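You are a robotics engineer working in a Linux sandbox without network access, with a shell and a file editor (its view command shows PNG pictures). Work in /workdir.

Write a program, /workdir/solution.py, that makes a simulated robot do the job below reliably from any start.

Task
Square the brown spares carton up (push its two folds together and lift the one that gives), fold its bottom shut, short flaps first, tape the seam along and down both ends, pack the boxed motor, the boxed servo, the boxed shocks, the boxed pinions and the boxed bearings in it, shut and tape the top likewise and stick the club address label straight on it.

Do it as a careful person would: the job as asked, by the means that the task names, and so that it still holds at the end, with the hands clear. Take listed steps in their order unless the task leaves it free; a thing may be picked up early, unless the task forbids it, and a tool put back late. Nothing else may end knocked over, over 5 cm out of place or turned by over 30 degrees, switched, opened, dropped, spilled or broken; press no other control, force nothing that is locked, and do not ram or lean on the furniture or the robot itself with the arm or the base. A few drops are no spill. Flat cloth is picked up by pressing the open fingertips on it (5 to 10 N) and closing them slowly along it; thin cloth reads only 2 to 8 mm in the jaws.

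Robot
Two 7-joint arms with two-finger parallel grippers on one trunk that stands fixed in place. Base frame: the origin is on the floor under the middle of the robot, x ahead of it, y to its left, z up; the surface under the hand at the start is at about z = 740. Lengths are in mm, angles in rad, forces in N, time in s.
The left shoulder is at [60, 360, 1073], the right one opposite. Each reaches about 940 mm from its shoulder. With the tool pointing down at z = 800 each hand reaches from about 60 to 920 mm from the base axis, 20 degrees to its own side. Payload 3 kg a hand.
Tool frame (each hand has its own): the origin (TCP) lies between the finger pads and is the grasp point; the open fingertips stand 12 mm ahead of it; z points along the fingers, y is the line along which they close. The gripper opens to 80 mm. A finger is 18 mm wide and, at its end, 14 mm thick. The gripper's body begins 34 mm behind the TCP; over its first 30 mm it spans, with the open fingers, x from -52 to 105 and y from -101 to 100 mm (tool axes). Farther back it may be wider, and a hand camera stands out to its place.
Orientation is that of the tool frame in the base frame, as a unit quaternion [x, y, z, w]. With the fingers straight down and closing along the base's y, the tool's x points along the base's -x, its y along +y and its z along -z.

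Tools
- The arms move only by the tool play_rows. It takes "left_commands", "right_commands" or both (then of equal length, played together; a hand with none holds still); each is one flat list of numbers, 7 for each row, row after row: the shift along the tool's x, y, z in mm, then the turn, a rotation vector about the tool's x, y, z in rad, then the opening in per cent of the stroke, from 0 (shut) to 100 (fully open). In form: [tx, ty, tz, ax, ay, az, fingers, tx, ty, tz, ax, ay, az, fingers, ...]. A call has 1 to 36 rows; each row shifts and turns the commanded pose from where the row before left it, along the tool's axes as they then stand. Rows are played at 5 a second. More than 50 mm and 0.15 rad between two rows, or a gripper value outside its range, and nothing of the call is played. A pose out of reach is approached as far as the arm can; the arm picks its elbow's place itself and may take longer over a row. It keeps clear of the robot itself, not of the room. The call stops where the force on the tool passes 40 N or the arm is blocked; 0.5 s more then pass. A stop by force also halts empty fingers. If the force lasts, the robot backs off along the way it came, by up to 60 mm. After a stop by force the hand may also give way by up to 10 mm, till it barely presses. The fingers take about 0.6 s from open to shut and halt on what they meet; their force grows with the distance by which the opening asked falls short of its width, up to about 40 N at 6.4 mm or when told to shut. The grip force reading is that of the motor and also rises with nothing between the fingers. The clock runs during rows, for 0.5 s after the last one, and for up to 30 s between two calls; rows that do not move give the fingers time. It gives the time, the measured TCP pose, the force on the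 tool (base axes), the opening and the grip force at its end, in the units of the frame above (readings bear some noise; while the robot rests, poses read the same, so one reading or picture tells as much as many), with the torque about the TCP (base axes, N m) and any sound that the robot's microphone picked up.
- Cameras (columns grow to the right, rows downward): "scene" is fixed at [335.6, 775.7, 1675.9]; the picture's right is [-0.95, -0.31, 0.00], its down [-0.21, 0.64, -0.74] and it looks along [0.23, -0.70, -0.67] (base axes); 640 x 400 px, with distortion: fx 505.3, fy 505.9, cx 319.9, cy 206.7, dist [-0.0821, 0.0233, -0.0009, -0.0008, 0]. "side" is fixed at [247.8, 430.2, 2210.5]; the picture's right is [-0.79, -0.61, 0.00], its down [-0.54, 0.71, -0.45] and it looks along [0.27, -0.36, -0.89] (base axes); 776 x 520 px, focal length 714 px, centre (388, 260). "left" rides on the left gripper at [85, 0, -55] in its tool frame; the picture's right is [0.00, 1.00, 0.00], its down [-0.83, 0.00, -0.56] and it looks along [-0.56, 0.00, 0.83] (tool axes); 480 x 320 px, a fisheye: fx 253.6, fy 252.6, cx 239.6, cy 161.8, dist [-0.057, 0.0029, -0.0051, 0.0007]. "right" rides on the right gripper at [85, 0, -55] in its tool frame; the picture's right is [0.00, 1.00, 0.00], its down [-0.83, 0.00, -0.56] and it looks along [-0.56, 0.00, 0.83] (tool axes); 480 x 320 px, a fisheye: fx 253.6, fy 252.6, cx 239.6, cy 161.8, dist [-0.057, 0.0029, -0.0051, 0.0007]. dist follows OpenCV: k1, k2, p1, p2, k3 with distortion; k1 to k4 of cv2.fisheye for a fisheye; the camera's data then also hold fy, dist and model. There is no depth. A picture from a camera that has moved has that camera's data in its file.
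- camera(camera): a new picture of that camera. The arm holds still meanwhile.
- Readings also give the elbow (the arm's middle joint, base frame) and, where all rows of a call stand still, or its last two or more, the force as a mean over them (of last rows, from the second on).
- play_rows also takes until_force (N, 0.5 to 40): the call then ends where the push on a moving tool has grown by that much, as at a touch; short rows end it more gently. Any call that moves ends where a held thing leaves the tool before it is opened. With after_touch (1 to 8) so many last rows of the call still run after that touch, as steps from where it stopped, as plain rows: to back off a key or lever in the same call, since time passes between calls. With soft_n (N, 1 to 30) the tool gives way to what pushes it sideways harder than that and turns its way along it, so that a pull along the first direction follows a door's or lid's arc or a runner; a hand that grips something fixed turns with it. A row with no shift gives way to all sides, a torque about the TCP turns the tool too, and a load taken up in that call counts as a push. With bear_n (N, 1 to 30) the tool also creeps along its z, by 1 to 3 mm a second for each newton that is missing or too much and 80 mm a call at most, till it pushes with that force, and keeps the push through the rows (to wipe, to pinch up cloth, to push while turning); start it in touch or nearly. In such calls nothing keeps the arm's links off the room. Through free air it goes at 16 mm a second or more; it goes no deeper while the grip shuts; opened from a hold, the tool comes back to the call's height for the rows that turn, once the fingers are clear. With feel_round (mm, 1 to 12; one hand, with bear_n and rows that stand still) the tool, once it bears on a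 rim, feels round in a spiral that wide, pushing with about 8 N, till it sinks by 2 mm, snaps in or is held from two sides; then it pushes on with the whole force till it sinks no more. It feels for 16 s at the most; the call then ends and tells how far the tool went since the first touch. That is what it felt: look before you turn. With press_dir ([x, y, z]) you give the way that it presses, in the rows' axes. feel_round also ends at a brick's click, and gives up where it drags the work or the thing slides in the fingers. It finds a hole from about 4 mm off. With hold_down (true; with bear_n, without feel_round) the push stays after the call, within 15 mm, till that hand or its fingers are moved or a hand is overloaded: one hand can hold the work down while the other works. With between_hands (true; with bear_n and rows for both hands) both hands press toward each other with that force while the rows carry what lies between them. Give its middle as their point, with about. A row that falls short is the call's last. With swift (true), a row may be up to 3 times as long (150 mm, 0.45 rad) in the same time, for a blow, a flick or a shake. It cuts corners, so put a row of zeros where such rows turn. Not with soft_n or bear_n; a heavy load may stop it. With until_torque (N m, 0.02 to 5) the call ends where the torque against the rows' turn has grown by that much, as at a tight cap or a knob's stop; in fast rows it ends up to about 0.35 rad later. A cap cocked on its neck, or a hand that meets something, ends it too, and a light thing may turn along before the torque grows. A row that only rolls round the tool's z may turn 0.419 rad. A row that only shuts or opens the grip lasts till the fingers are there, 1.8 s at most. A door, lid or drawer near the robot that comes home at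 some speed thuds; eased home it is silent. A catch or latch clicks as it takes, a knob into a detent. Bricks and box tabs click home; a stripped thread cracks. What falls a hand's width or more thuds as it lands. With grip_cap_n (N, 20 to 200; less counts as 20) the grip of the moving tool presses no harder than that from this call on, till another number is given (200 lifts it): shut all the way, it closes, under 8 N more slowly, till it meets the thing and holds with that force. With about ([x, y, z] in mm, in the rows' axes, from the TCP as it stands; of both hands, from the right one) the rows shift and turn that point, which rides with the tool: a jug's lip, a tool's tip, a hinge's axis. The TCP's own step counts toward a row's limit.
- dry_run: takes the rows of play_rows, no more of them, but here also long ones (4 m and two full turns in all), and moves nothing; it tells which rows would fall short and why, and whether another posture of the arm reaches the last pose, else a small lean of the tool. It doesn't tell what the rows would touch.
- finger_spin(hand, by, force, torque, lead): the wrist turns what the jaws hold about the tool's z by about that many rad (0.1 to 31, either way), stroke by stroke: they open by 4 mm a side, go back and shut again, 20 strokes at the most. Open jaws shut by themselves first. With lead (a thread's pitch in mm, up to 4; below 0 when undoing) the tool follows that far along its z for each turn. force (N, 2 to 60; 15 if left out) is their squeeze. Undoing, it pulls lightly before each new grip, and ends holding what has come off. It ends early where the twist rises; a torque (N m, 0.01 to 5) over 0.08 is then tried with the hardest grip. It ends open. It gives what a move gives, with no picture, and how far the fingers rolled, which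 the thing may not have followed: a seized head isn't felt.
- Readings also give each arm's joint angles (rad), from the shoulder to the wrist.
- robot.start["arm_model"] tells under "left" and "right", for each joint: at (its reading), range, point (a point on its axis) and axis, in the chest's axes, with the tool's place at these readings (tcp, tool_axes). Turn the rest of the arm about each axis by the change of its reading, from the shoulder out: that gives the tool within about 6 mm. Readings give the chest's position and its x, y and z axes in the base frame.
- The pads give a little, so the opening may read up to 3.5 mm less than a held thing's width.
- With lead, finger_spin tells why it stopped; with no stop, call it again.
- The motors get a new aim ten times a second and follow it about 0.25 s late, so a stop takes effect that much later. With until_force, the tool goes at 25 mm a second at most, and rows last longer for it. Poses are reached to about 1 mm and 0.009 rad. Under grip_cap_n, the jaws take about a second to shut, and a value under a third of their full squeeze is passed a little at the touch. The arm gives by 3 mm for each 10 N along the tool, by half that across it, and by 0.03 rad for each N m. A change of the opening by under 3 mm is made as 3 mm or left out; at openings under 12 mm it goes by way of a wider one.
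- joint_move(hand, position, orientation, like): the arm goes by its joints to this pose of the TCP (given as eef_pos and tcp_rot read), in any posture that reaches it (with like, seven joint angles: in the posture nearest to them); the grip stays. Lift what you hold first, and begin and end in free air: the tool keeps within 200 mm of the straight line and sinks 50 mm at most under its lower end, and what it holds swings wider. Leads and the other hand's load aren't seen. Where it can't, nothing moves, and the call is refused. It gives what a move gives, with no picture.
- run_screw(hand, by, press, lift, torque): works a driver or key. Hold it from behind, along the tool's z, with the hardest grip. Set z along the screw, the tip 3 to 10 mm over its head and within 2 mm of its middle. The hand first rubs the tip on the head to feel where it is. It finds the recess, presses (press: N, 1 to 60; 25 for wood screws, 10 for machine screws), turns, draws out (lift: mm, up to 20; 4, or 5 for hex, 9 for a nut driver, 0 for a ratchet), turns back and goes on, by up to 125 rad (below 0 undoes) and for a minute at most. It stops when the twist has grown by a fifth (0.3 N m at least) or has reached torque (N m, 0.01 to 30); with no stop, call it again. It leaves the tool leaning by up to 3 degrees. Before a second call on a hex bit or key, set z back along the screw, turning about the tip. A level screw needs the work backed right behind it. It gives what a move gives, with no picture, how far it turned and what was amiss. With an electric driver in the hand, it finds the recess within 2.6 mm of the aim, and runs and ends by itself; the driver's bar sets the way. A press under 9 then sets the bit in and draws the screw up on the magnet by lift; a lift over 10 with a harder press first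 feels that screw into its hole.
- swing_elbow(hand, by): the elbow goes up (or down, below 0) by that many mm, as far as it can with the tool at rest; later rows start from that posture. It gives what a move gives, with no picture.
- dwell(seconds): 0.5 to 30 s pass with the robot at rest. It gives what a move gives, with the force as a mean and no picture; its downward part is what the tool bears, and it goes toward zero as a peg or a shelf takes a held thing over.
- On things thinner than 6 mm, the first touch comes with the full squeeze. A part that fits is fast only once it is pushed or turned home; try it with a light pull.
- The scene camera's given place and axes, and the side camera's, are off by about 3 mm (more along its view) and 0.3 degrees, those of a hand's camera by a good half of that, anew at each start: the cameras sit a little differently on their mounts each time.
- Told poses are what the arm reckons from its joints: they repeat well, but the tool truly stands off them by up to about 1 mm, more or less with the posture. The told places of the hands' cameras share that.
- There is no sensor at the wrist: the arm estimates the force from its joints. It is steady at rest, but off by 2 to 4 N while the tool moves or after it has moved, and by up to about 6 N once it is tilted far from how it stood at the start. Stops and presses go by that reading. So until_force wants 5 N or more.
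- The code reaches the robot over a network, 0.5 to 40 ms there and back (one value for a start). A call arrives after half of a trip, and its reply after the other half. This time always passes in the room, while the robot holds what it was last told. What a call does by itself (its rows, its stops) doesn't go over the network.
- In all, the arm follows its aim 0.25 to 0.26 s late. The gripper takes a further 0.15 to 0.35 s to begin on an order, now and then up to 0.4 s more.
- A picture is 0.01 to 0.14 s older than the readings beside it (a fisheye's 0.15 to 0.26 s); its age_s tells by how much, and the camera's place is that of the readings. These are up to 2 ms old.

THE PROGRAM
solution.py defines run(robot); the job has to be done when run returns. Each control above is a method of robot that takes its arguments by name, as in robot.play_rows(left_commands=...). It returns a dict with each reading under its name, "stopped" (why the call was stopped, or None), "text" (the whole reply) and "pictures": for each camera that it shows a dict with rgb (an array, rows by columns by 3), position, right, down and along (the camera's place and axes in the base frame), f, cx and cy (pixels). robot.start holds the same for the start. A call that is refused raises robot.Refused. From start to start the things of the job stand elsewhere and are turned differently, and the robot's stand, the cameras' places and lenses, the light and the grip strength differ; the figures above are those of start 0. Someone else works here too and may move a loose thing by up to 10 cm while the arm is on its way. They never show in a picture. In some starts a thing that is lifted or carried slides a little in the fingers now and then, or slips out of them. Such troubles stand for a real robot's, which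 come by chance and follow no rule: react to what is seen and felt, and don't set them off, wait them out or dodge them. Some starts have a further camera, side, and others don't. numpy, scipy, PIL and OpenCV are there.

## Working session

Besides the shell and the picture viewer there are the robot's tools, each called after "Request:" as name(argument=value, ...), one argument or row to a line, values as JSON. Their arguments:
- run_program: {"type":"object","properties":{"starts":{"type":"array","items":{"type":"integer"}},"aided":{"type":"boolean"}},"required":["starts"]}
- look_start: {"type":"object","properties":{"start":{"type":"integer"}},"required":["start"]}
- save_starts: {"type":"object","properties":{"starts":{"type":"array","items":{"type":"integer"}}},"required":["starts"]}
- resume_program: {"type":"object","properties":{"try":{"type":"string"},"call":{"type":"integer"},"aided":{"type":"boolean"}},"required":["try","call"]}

Start 0 reads:
clock: 0.0
left_eef_pos: [372.3, 640.5, 1019.6]
left_tcp_rot: [-0.001, 1.0, 0.0, 0.0]
left_wrist_force: [0.0, 0.0, 0.0]
left_ft_torque: [0.0, 0.0, 0.0]
left_gripper_width: 80.1
left_grasp_force: 0.0
left_joint angles: [-0.74, -0.319, 0.009, 2.555, 0.003, 0.906, -0.733]
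left_elbow: [45.0, 345.0, 1398.9]
right_eef_pos: [579.4, -203.1, 1068.7]
right_tcp_rot: [0.0, 1.0, 0.0, -0.001]
right_wrist_force: [0.0, 0.0, 0.0]
right_ft_torque: [0.0, 0.0, 0.0]
right_gripper_width: 80.1
right_grasp_force: 0.1
right_joint angles: [0.22, -0.012, 0.072, 2.089, 0.002, 1.065, 0.293]
right_elbow: [135.0, -337.2, 1389.9]
chest position: [-0.1, 0.1, 1073.1]
chest axes: [[1.0, 0.0004, 0.0], [-0.0004, 1.0, 0.0], [0.0, 0.0, 1.0]]
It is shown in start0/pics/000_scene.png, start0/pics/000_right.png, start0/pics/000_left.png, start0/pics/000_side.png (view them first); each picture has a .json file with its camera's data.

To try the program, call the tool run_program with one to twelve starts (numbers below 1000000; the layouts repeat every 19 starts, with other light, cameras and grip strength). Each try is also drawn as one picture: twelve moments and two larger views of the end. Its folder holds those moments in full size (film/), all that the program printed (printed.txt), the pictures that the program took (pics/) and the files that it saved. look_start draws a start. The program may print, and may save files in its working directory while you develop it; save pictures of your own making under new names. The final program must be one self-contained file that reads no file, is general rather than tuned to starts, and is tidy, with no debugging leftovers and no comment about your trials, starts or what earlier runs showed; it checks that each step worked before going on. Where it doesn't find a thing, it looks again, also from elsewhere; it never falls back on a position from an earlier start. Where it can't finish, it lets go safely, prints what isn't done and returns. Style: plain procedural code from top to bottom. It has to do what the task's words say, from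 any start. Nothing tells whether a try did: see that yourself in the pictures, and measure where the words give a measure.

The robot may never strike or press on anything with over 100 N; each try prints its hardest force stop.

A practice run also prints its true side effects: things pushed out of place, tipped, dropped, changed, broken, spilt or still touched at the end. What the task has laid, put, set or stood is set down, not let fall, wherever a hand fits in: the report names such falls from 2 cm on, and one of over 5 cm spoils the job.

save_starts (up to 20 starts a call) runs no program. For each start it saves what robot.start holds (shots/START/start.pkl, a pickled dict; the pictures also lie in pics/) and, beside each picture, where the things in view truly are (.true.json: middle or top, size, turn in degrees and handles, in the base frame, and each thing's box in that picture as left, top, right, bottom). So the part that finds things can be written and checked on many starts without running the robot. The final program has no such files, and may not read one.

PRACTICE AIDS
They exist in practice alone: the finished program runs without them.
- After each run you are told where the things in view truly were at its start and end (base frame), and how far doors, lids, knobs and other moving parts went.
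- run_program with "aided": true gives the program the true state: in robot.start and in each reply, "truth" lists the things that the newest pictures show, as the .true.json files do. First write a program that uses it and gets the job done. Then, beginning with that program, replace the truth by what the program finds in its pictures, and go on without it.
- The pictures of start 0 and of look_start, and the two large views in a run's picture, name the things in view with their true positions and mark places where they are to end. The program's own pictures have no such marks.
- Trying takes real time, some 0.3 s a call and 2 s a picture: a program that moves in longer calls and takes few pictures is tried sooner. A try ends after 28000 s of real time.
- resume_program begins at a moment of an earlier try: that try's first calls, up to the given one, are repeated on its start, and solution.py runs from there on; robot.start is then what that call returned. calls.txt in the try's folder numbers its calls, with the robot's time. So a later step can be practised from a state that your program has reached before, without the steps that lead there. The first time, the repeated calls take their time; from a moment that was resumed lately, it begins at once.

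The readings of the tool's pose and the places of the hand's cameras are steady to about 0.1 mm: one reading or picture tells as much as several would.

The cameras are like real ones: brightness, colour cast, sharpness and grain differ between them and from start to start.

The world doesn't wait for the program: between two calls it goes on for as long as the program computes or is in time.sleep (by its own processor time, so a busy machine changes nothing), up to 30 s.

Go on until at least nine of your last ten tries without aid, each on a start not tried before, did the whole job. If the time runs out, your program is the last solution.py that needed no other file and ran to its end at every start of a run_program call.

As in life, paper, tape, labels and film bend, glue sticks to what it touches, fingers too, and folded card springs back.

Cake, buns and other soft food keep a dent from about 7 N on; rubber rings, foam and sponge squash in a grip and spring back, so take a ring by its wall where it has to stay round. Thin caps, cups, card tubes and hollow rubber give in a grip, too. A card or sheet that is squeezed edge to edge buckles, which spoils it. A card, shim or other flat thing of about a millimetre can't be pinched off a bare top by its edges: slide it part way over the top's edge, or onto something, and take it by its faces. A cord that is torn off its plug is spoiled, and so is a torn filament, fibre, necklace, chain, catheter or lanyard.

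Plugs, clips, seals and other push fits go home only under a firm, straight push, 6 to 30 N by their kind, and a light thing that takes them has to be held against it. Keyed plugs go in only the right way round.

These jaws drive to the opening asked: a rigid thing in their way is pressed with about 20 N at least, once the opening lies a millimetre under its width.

```bash
cd /workdir; ls -laR . | head -60; nproc; free -g; python3 -c "import numpy, scipy, cv2, PIL; print(numpy.__version__, scipy.__version__, cv2.__version__, PIL.__version__)"; for f in start0/pics/*.json; do echo $f; cat $f; echo; done
```

```text
.:
total 16
drwxr-xr-x  4 agent agent 4096 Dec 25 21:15 .
drwxr-xr-x 22 root  root  4096 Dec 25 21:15 ..
drwxr-xr-x  2 agent agent 4096 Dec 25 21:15 pics
drwxr-xr-x  3 agent agent 4096 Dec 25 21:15 start0

./pics:
total 8
drwxr-xr-x 2 agent agent 4096 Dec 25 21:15 .
drwxr-xr-x 4 agent agent 4096 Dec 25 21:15 ..

./start0:
total 12
drwxr-xr-x 3 agent agent 4096 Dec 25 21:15 .
drwxr-xr-x 4 agent agent 4096 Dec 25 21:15 ..
drwxr-xr-x 2 agent agent 4096 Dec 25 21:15 pics

./start0/pics:
total 1524
drwxr-xr-x 2 agent agent   4096 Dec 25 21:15 .
drwxr-xr-x 3 agent agent   4096 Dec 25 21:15 ..
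-rw-r--r-- 1 agent agent    269 Jan  1  1970 000_left.json
-rw-r--r-- 1 agent agent 217304 Jan  1  1970 000_left.png
-rw-r--r-- 1 agent agent    268 Jan  1  1970 000_right.json
-rw-r--r-- 1 agent agent 273114 Jan  1  1970 000_right.png
-rw-r--r-- 1 agent agent    277 Jan  1  1970 000_scene.json
-rw-r--r-- 1 agent agent 428658 Jan  1  1970 000_scene.png
-rw-r--r-- 1 agent agent    197 Jan  1  1970 000_side.json
-rw-r--r-- 1 agent agent 608520 Jan  1  1970 000_side.png
2
               total        used        free      shared  buff/cache   available
Mem:               3           0           3           0           0           3
Swap:              0           0           0
2.3.5 1.16.1 4.12.0 12.3.0
start0/pics/000_left.json
{"position": [287.0, 639.3, 1074.6], "right": [-0.0024, 1.0, -0.0007], "down": [0.8265, 0.0023, 0.5628], "along": [0.5628, 0.0008, -0.8265], "f": 253.6, "cx": 239.6, "cy": 161.8, "fy": 252.6, "dist": [-0.057, 0.0029, -0.0051, 0.0007], "model": "fisheye", "age_s": 0.19}
start0/pics/000_right.json
{"position": [495.1, -203.2, 1122.4], "right": [-0.0001, 1.0, 0.0001], "down": [0.8274, -0.0, 0.5616], "along": [0.5616, 0.0002, -0.8274], "f": 253.6, "cx": 239.6, "cy": 161.8, "fy": 252.6, "dist": [-0.057, 0.0029, -0.0051, 0.0007], "model": "fisheye", "age_s": 0.215}
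start0/pics/000_scene.json
{"position": [335.6, 775.7, 1675.9], "right": [-0.9494, -0.3141, 0.0], "down": [-0.2119, 0.6404, -0.7382], "along": [0.2319, -0.7008, -0.6746], "f": 505.3, "cx": 319.9, "cy": 206.7, "fy": 505.9, "dist": [-0.0821, 0.0233, -0.0009, -0.0008, 0], "model": "radial", "age_s": 0.035}
start0/pics/000_side.json
{"position": [247.8, 430.2, 2210.5], "right": [-0.7926, -0.6097, 0.0], "down": [-0.5449, 0.7084, -0.4486], "along": [0.2735, -0.3556, -0.8937], "f": 714.3, "cx": 388.0, "cy": 260.0, "age_s": 0.045}
```

View /workdir/start0/pics/000_scene.png

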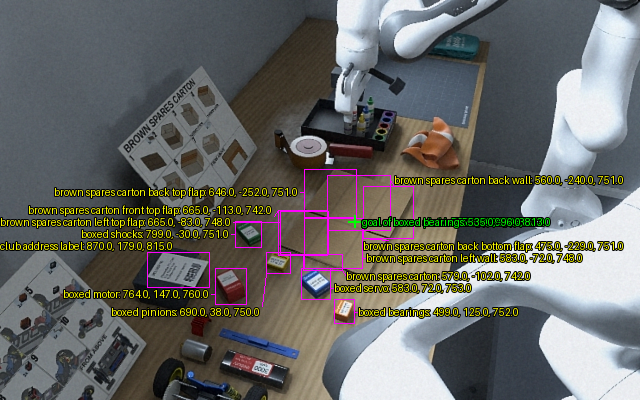

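View /workdir/start0/pics/000_side.png

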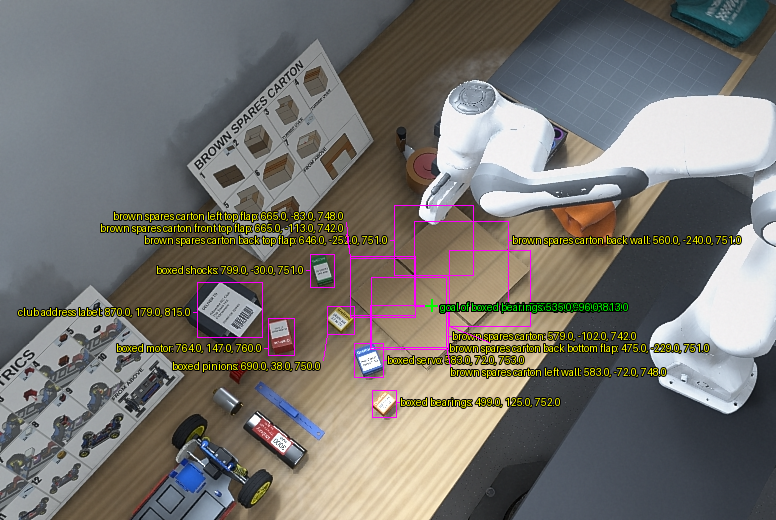

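View /workdir/start0/pics/000_left.png

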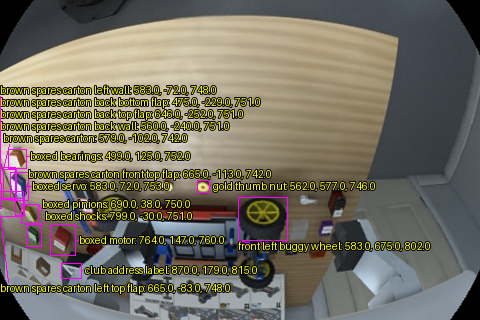

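View /workdir/start0/pics/000_right.png

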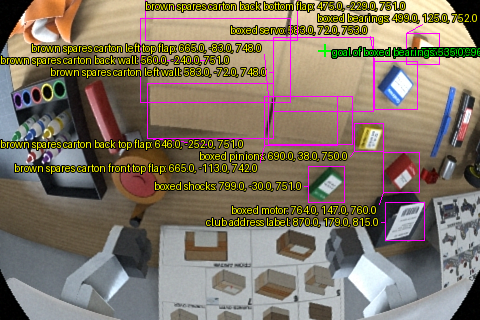

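Request:
save_starts(
  starts=[0,1,2,3,4,5,6,7,8,9,10,11,12,13,14,15,16,17,18],
)

```text
shots/0: start.pkl, pics/000_scene.true.json, pics/000_right.true.json, pics/000_left.true.json, pics/000_side.true.json
shots/1: start.pkl, pics/000_scene.true.json, pics/000_right.true.json, pics/000_left.true.json, pics/000_side.true.json
shots/2: start.pkl, pics/000_scene.true.json, pics/000_right.true.json, pics/000_left.true.json, pics/000_side.true.json
shots/3: start.pkl, pics/000_scene.true.json, pics/000_right.true.json, pics/000_left.true.json, pics/000_side.true.json
shots/4: start.pkl, pics/000_scene.true.json, pics/000_right.true.json, pics/000_left.true.json, pics/000_side.true.json
shots/5: start.pkl, pics/000_scene.true.json, pics/000_right.true.json, pics/000_left.true.json, pics/000_side.true.json
shots/6: start.pkl, pics/000_scene.true.json, pics/000_right.true.json, pics/000_left.true.json, pics/000_side.true.json
shots/7: start.pkl, pics/000_scene.true.json, pics/000_right.true.json, pics/000_left.true.json, pics/000_side.true.json
shots/8: start.pkl, pics/000_scene.true.json, pics/000_right.true.json, pics/000_left.true.json, pics/000_side.true.json
shots/9: start.pkl, pics/000_scene.true.json, pics/000_right.true.json, pics/000_left.true.json, pics/000_side.true.json
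shots/10: start.pkl, pics/000_scene.true.json, pics/000_right.true.json, pics/000_left.true.json, pics/000_side.true.json
shots/11: start.pkl, pics/000_scene.true.json, pics/000_right.true.json, pics/000_left.true.json, pics/000_side.true.json
shots/12: start.pkl, pics/000_scene.true.json, pics/000_right.true.json, pics/000_left.true.json, pics/000_side.true.json
shots/13: start.pkl, pics/000_scene.true.json, pics/000_right.true.json, pics/000_left.true.json, pics/000_side.true.json
shots/14: start.pkl, pics/000_scene.true.json, pics/000_right.true.json, pics/000_left.true.json, pics/000_side.true.json
shots/15: start.pkl, pics/000_scene.true.json, pics/000_right.true.json, pics/000_left.true.json, pics/000_side.true.json
shots/16: start.pkl, pics/000_scene.true.json, pics/000_right.true.json, pics/000_left.true.json, pics/000_side.true.json
shots/17: start.pkl, pics/000_scene.true.json, pics/000_right.true.json, pics/000_left.true.json, pics/000_side.true.json
shots/18: start.pkl, pics/000_scene.true.json, pics/000_right.true.json, pics/000_left.true.json, pics/000_side.true.json
```

```bash
cd /workdir; ls -R shots | head -50; ls pics | head; cat shots/0/pics/*scene*.true.json 2>/dev/null || cat shots/0/*.true.json
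```

```text
shots:
0
1
10
11
12
13
14
15
16
17
18
2
3
4
5
6
7
8
9

shots/0:
pics
start.pkl

shots/0/pics:
000_left.json
000_left.png
000_left.true.json
000_right.json
000_right.png
000_right.true.json
000_scene.json
000_scene.png
000_scene.true.json
000_side.json
000_side.png
000_side.true.json

shots/1:
pics
start.pkl

shots/1/pics:
000_left.json
000_left.png
000_left.true.json
000_right.json
000_right.png
000_right.true.json
{"time_s": 0.0, "things": [{"name": "brown spares carton", "centre": [579.0, -102.0, 742.0], "size": [200.0, 101.0, 4.0], "yaw": -98.0, "tilt": 0, "foot_top_z": [740.0, 743.0], "box": [303, 254, 342, 270]}, {"name": "boxed motor", "centre": [764.0, 147.0, 760.0], "size": [42.0, 62.0, 40.0], "yaw": 52.0, "tilt": 0, "foot_top_z": [740.0, 780.0], "box": [215, 268, 246, 304]}, {"name": "brown spares carton inside", "top": [535.0, -96.0, 813.0], "size": [188.0, 128.0], "yaw": -98.0}, {"name": "boxed servo", "centre": [583.0, 72.0, 753.0], "size": [44.0, 56.0, 26.0], "yaw": -121.0, "tilt": 0, "foot_top_z": [740.0, 766.0], "box": [301, 268, 330, 299]}, {"name": "boxed shocks", "centre": [799.0, -30.0, 751.0], "size": [36.0, 66.0, 22.0], "yaw": -124.0, "tilt": 0, "foot_top_z": [740.0, 762.0], "box": [235, 221, 261, 247]}, {"name": "boxed pinions", "centre": [690.0, 38.0, 750.0], "size": [44.0, 40.0, 20.0], "yaw": 177.0, "tilt": 0, "foot_top_z": [740.0, 760.0], "box": [266, 252, 290, 273]}, {"name": "boxed bearings", "centre": [499.0, 125.0, 752.0], "size": [40.0, 32.0, 24.0], "yaw": -94.0, "tilt": 0, "foot_top_z": [740.0, 764.0], "box": [334, 299, 354, 323]}, {"name": "club address label", "centre": [870.0, 179.0, 815.0], "size": [76.0, 114.0, 0.0], "yaw": -86.0, "tilt": 0, "foot_top_z": [814.0, 816.0], "box": [147, 252, 209, 287]}, {"name": "front left buggy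 wheel", "centre": [583.0, 675.0, 802.0], "moves": "turns", "axis": [1.0, 0.0, 0.0], "pivot": [583.0, 675.0, 802.0], "now": -0.0, "shut_open": [0.0, 360.0]}, {"name": "brown spares carton back wall", "centre": [560.0, -240.0, 751.0], "moves": "turns", "axis": [-0.99, 0.13, 0.0], "pivot": [547.0, -339.0, 749.0], "now": 178.0, "shut_open": [90.0, 0.0], "box": [327, 175, 390, 230]}, {"name": "brown spares carton back top flap", "centre": [646.0, -252.0, 751.0], "handles": [[673.0, -256.0, 751.0]], "moves": "turns", "axis": [0.13, 0.99, 0.0], "pivot": [610.0, -247.0, 751.0], "now": 0.0, "shut_open": [90.0, 0.0], "box": [304, 169, 356, 217]}, {"name": "brown spares carton back bottom flap", "centre": [475.0, -229.0, 751.0], "handles": [[443.0, -257.0, 751.0]], "moves": "turns", "axis": [-0.13, -0.99, 0.0], "pivot": [510.0, -234.0, 751.0], "now": 0.0, "shut_open": [90.0, 0.0], "box": [363, 186, 413, 238]}, {"name": "gold thumb nut", "centre": [562.0, 577.0, 746.0], "size": [20.0, 20.0, 12.0], "yaw": -90.0, "tilt": 0, "foot_top_z": [740.0, 752.0]}, {"name": "brown spares carton left wall", "centre": [583.0, -72.0, 748.0], "moves": "turns", "axis": [-0.99, 0.13, 0.0], "pivot": [574.0, -141.0, 749.0], "now": 2.0, "shut_open": [90.0, 0.0], "box": [304, 218, 362, 268]}, {"name": "brown spares carton front top flap", "centre": [665.0, -113.0, 742.0], "handles": [[692.0, -117.0, 742.0]], "moves": "turns", "axis": [-0.13, -0.99, 0.0], "pivot": [629.0, -109.0, 742.0], "now": 0.0, "shut_open": [90.0, 0.0], "box": [278, 210, 327, 255]}, {"name": "brown spares carton left top flap", "centre": [665.0, -83.0, 748.0], "handles": [[692.0, -87.0, 748.0]], "moves": "turns", "axis": [0.13, 0.99, -0.03], "pivot": [629.0, -78.0, 748.0], "now": 0.0, "shut_open": [90.0, 0.0], "box": [280, 211, 328,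 254]}]}
```

```bash
cd /workdir; mkdir -p v; python3 -c "
import json,pickle
for c in ['scene','side','right','left']:
    d=json.load(open(f'shots/0/pics/000_{c}.true.json'))
    print(c,[t['name'] for t in d['things']])
s=pickle.load(open('shots/0/start.pkl','rb'))
for k,v in s.items():
    if k=='pictures':
        print(k,{a:{kk:(vv if kk!='rgb' else vv.shape) for kk,vv in b.items()} for a,b in v.items()})
    else: print(k,repr(v))
"
python3 -c "
from PIL import Image
for c in ['scene','side','right','left']:
    im=Image.open(f'/workdir/shots/0/pics/000_{c}.png'); im.resize((im.width*2,im.height*2),Image.LANCZOS).save(f'/workdir/v/s0_{c}.png')
"
```

```text
scene ['brown spares carton', 'boxed motor', 'brown spares carton inside', 'boxed servo', 'boxed shocks', 'boxed pinions', 'boxed bearings', 'club address label', 'front left buggy wheel', 'brown spares carton back wall', 'brown spares carton back top flap', 'brown spares carton back bottom flap', 'gold thumb nut', 'brown spares carton left wall', 'brown spares carton front top flap', 'brown spares carton left top flap']
side ['brown spares carton', 'boxed motor', 'brown spares carton inside', 'boxed servo', 'boxed shocks', 'boxed pinions', 'boxed bearings', 'club address label', 'front left buggy wheel', 'brown spares carton back wall', 'brown spares carton back top flap', 'brown spares carton back bottom flap', 'gold thumb nut', 'brown spares carton left wall', 'brown spares carton front top flap', 'brown spares carton left top flap']
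right ['brown spares carton', 'boxed motor', 'brown spares carton inside', 'boxed servo', 'boxed shocks', 'boxed pinions', 'boxed bearings', 'club address label', 'front left buggy wheel', 'brown spares carton back wall', 'brown spares carton back top flap', 'brown spares carton back bottom flap', 'gold thumb nut', 'brown spares carton left wall', 'brown spares carton front top flap', 'brown spares carton left top flap']
left ['brown spares carton', 'boxed motor', 'brown spares carton inside', 'boxed servo', 'boxed shocks', 'boxed pinions', 'boxed bearings', 'club address label', 'front left buggy wheel', 'brown spares carton back wall', 'brown spares carton back top flap', 'brown spares carton back bottom flap', 'gold thumb nut', 'brown spares carton left wall', 'brown spares carton front top flap', 'brown spares carton left top flap']
stopped None
text 'clock: 0.0\nleft_eef_pos: [372.3, 640.5, 1019.6]\nleft_tcp_rot: [-0.001, 1.0, 0.0, 0.0]\nleft_wrist_force: [0.0, 0.0, 0.0]\nleft_ft_torque: [0.0, 0.0, 0.0]\nleft_gripper_width: 80.1\nleft_grasp_force: 0.0\nleft_joint angles: [-0.74, -0.319, 0.009, 2.555, 0.003, 0.906, -0.733]\nleft_elbow: [45.0, 345.0, 1398.9]\nright_eef_pos: [579.4, -203.1, 1068.7]\nright_tcp_rot: [0.0, 1.0, 0.0, -0.001]\nright_wrist_force: [0.0, 0.0, 0.0]\nright_ft_torque: [0.0, 0.0, 0.0]\nright_gripper_width: 80.1\nright_grasp_force: 0.1\nright_joint angles: [0.22, -0.012, 0.072, 2.089, 0.002, 1.065, 0.293]\nright_elbow: [135.0, -337.2, 1389.9]\nchest position: [-0.1, 0.1, 1073.1]\nchest axes: [[1.0, 0.0004, 0.0], [-0.0004, 1.0, 0.0], [0.0, 0.0, 1.0]]'
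clock 0.0
left_eef_pos [372.3, 640.5, 1019.6]
left_tcp_rot [-0.001, 1.0, 0.0, 0.0]
left_wrist_force [0.0, 0.0, 0.0]
left_ft_torque [0.0, 0.0, 0.0]
left_gripper_width 80.1
left_grasp_force 0.0
left_joint angles [-0.74, -0.319, 0.009, 2.555, 0.003, 0.906, -0.733]
left_elbow [45.0, 345.0, 1398.9]
right_eef_pos [579.4, -203.1, 1068.7]
right_tcp_rot [0.0, 1.0, 0.0, -0.001]
right_wrist_force [0.0, 0.0, 0.0]
right_ft_torque [0.0, 0.0, 0.0]
right_gripper_width 80.1
right_grasp_force 0.1
right_joint angles [0.22, -0.012, 0.072, 2.089, 0.002, 1.065, 0.293]
right_elbow [135.0, -337.2, 1389.9]
chest position [-0.1, 0.1, 1073.1]
chest axes [[1.0, 0.0004, 0.0], [-0.0004, 1.0, 0.0], [0.0, 0.0, 1.0]]
pictures {'scene': {'position': array([ 335.6,  775.7, 1675.9]), 'right': array([-0.9494, -0.3141,  0.    ]), 'down': array([-0.2119,  0.6404, -0.7382]), 'along': array([ 0.2319, -0.7008, -0.6746]), 'f': 505.3, 'cx': 319.9, 'cy': 206.7, 'fy': 505.9, 'dist': array([-0.0821,  0.0233, -0.0009, -0.0008,  0.    ]), 'model': 'radial', 'age_s': 0.035, 'rgb': (400, 640, 3)}, 'right': {'position': array([ 495.1, -203.2, 1122.4]), 'right': array([-1.e-04,  1.e+00,  1.e-04]), 'down': array([ 0.8274, -0.    ,  0.5616]), 'along': array([ 5.616e-01,  2.000e-04, -8.274e-01]), 'f': 253.6, 'cx': 239.6, 'cy': 161.8, 'fy': 252.6, 'dist': array([-0.057 ,  0.0029, -0.0051,  0.0007]), 'model': 'fisheye', 'age_s': 0.215, 'rgb': (320, 480, 3)}, 'left': {'position': array([ 287. ,  639.3, 1074.6]), 'right': array([-2.4e-03,  1.0e+00, -7.0e-04]), 'down': array([0.8265, 0.0023, 0.5628]), 'along': array([ 5.628e-01,  8.000e-04, -8.265e-01]), 'f': 253.6, 'cx': 239.6, 'cy': 161.8, 'fy': 252.6, 'dist': array([-0.057 ,  0.0029, -0.0051,  0.0007]), 'model': 'fisheye', 'age_s': 0.19, 'rgb': (320, 480, 3)}, 'side': {'position':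 array([ 247.8,  430.2, 2210.5]), 'right': array([-0.7926, -0.6097,  0.    ]), 'down': array([-0.5449,  0.7084, -0.4486]), 'along': array([ 0.2735, -0.3556, -0.8937]), 'f': 714.3, 'cx': 388.0, 'cy': 260.0, 'age_s': 0.045, 'rgb': (520, 776, 3)}}
arm_model {'left': {'at': [-0.73985, -0.32009, 0.00855, 2.55603, 0.00419, 0.906, -0.73321], 'range': [[-2.86234, 2.86234], [-1.72788, 1.72788], [-2.86234, 2.86234], [0.10472, 3.03687], [-2.86234, 2.86234], [-0.57596, 3.12414], [-3.64774, 2.07694]], 'point': [[60.0, 360.0, 0.0], [60.0, 360.0, 0.0], [-13.5, 293.0, 299.9], [44.9, 345.2, 325.9], [307.3, 581.5, 153.9], [307.3, 581.5, 153.9], [372.6, 640.3, 46.8]], 'axis': [[0.0, 0.0, -1.0], [-0.6741, 0.7386, 0.0], [0.2324, 0.2122, -0.9492], [-0.6681, 0.7441, 0.0027], [-0.5844, -0.527, 0.6171], [-0.67, 0.7423, -0.0006], [-0.0002, 0.0007, 1.0]], 'slides': [False, False, False, False, False, False, False], 'tcp': [372.6, 640.3, -53.2], 'tool_axes': [[-1.0, -0.001, -0.0001], [-0.001, 1.0, -0.0007], [0.0002, -0.0007, -1.0]]}, 'right': {'at': [0.22044, -0.01187, 0.07226, 2.08951, 0.00157, 1.065, 0.29287], 'range': [[-2.86234, 2.86234], [-1.72788, 1.72788], [-2.86234, 2.86234], [0.10472, 3.03687], [-2.86234, 2.86234], [-0.57596, 3.12414], [-3.64774, 2.07694]], 'point': [[60.0, -360.0, 0.0], [60.0, -360.0, 0.0], [56.3, -360.8, 316.0], [135.3, -337.0, 317.0], [495.1, -228.7, 202.7], [495.1, -228.7, 202.7], [579.3, -203.3, 95.6]], 'axis': [[0.0, 0.0, 1.0], [-0.2187, 0.9758, 0.0], [-0.0116, -0.0026, 0.9999], [-0.2886, 0.9575, -0.0009], [0.8372, 0.2519, -0.4855], [-0.2878, 0.9577, 0.0006], [-0.0012, 0.0002, -1.0]], 'slides': [False, False, False, False, False, False, False], 'tcp': [579.2, -203.3, -4.4], 'tool_axes': [[-1.0, 0.0009, 0.0012], [0.0009, 1.0, 0.0002], [-0.0012, 0.0002, -1.0]]}}
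```

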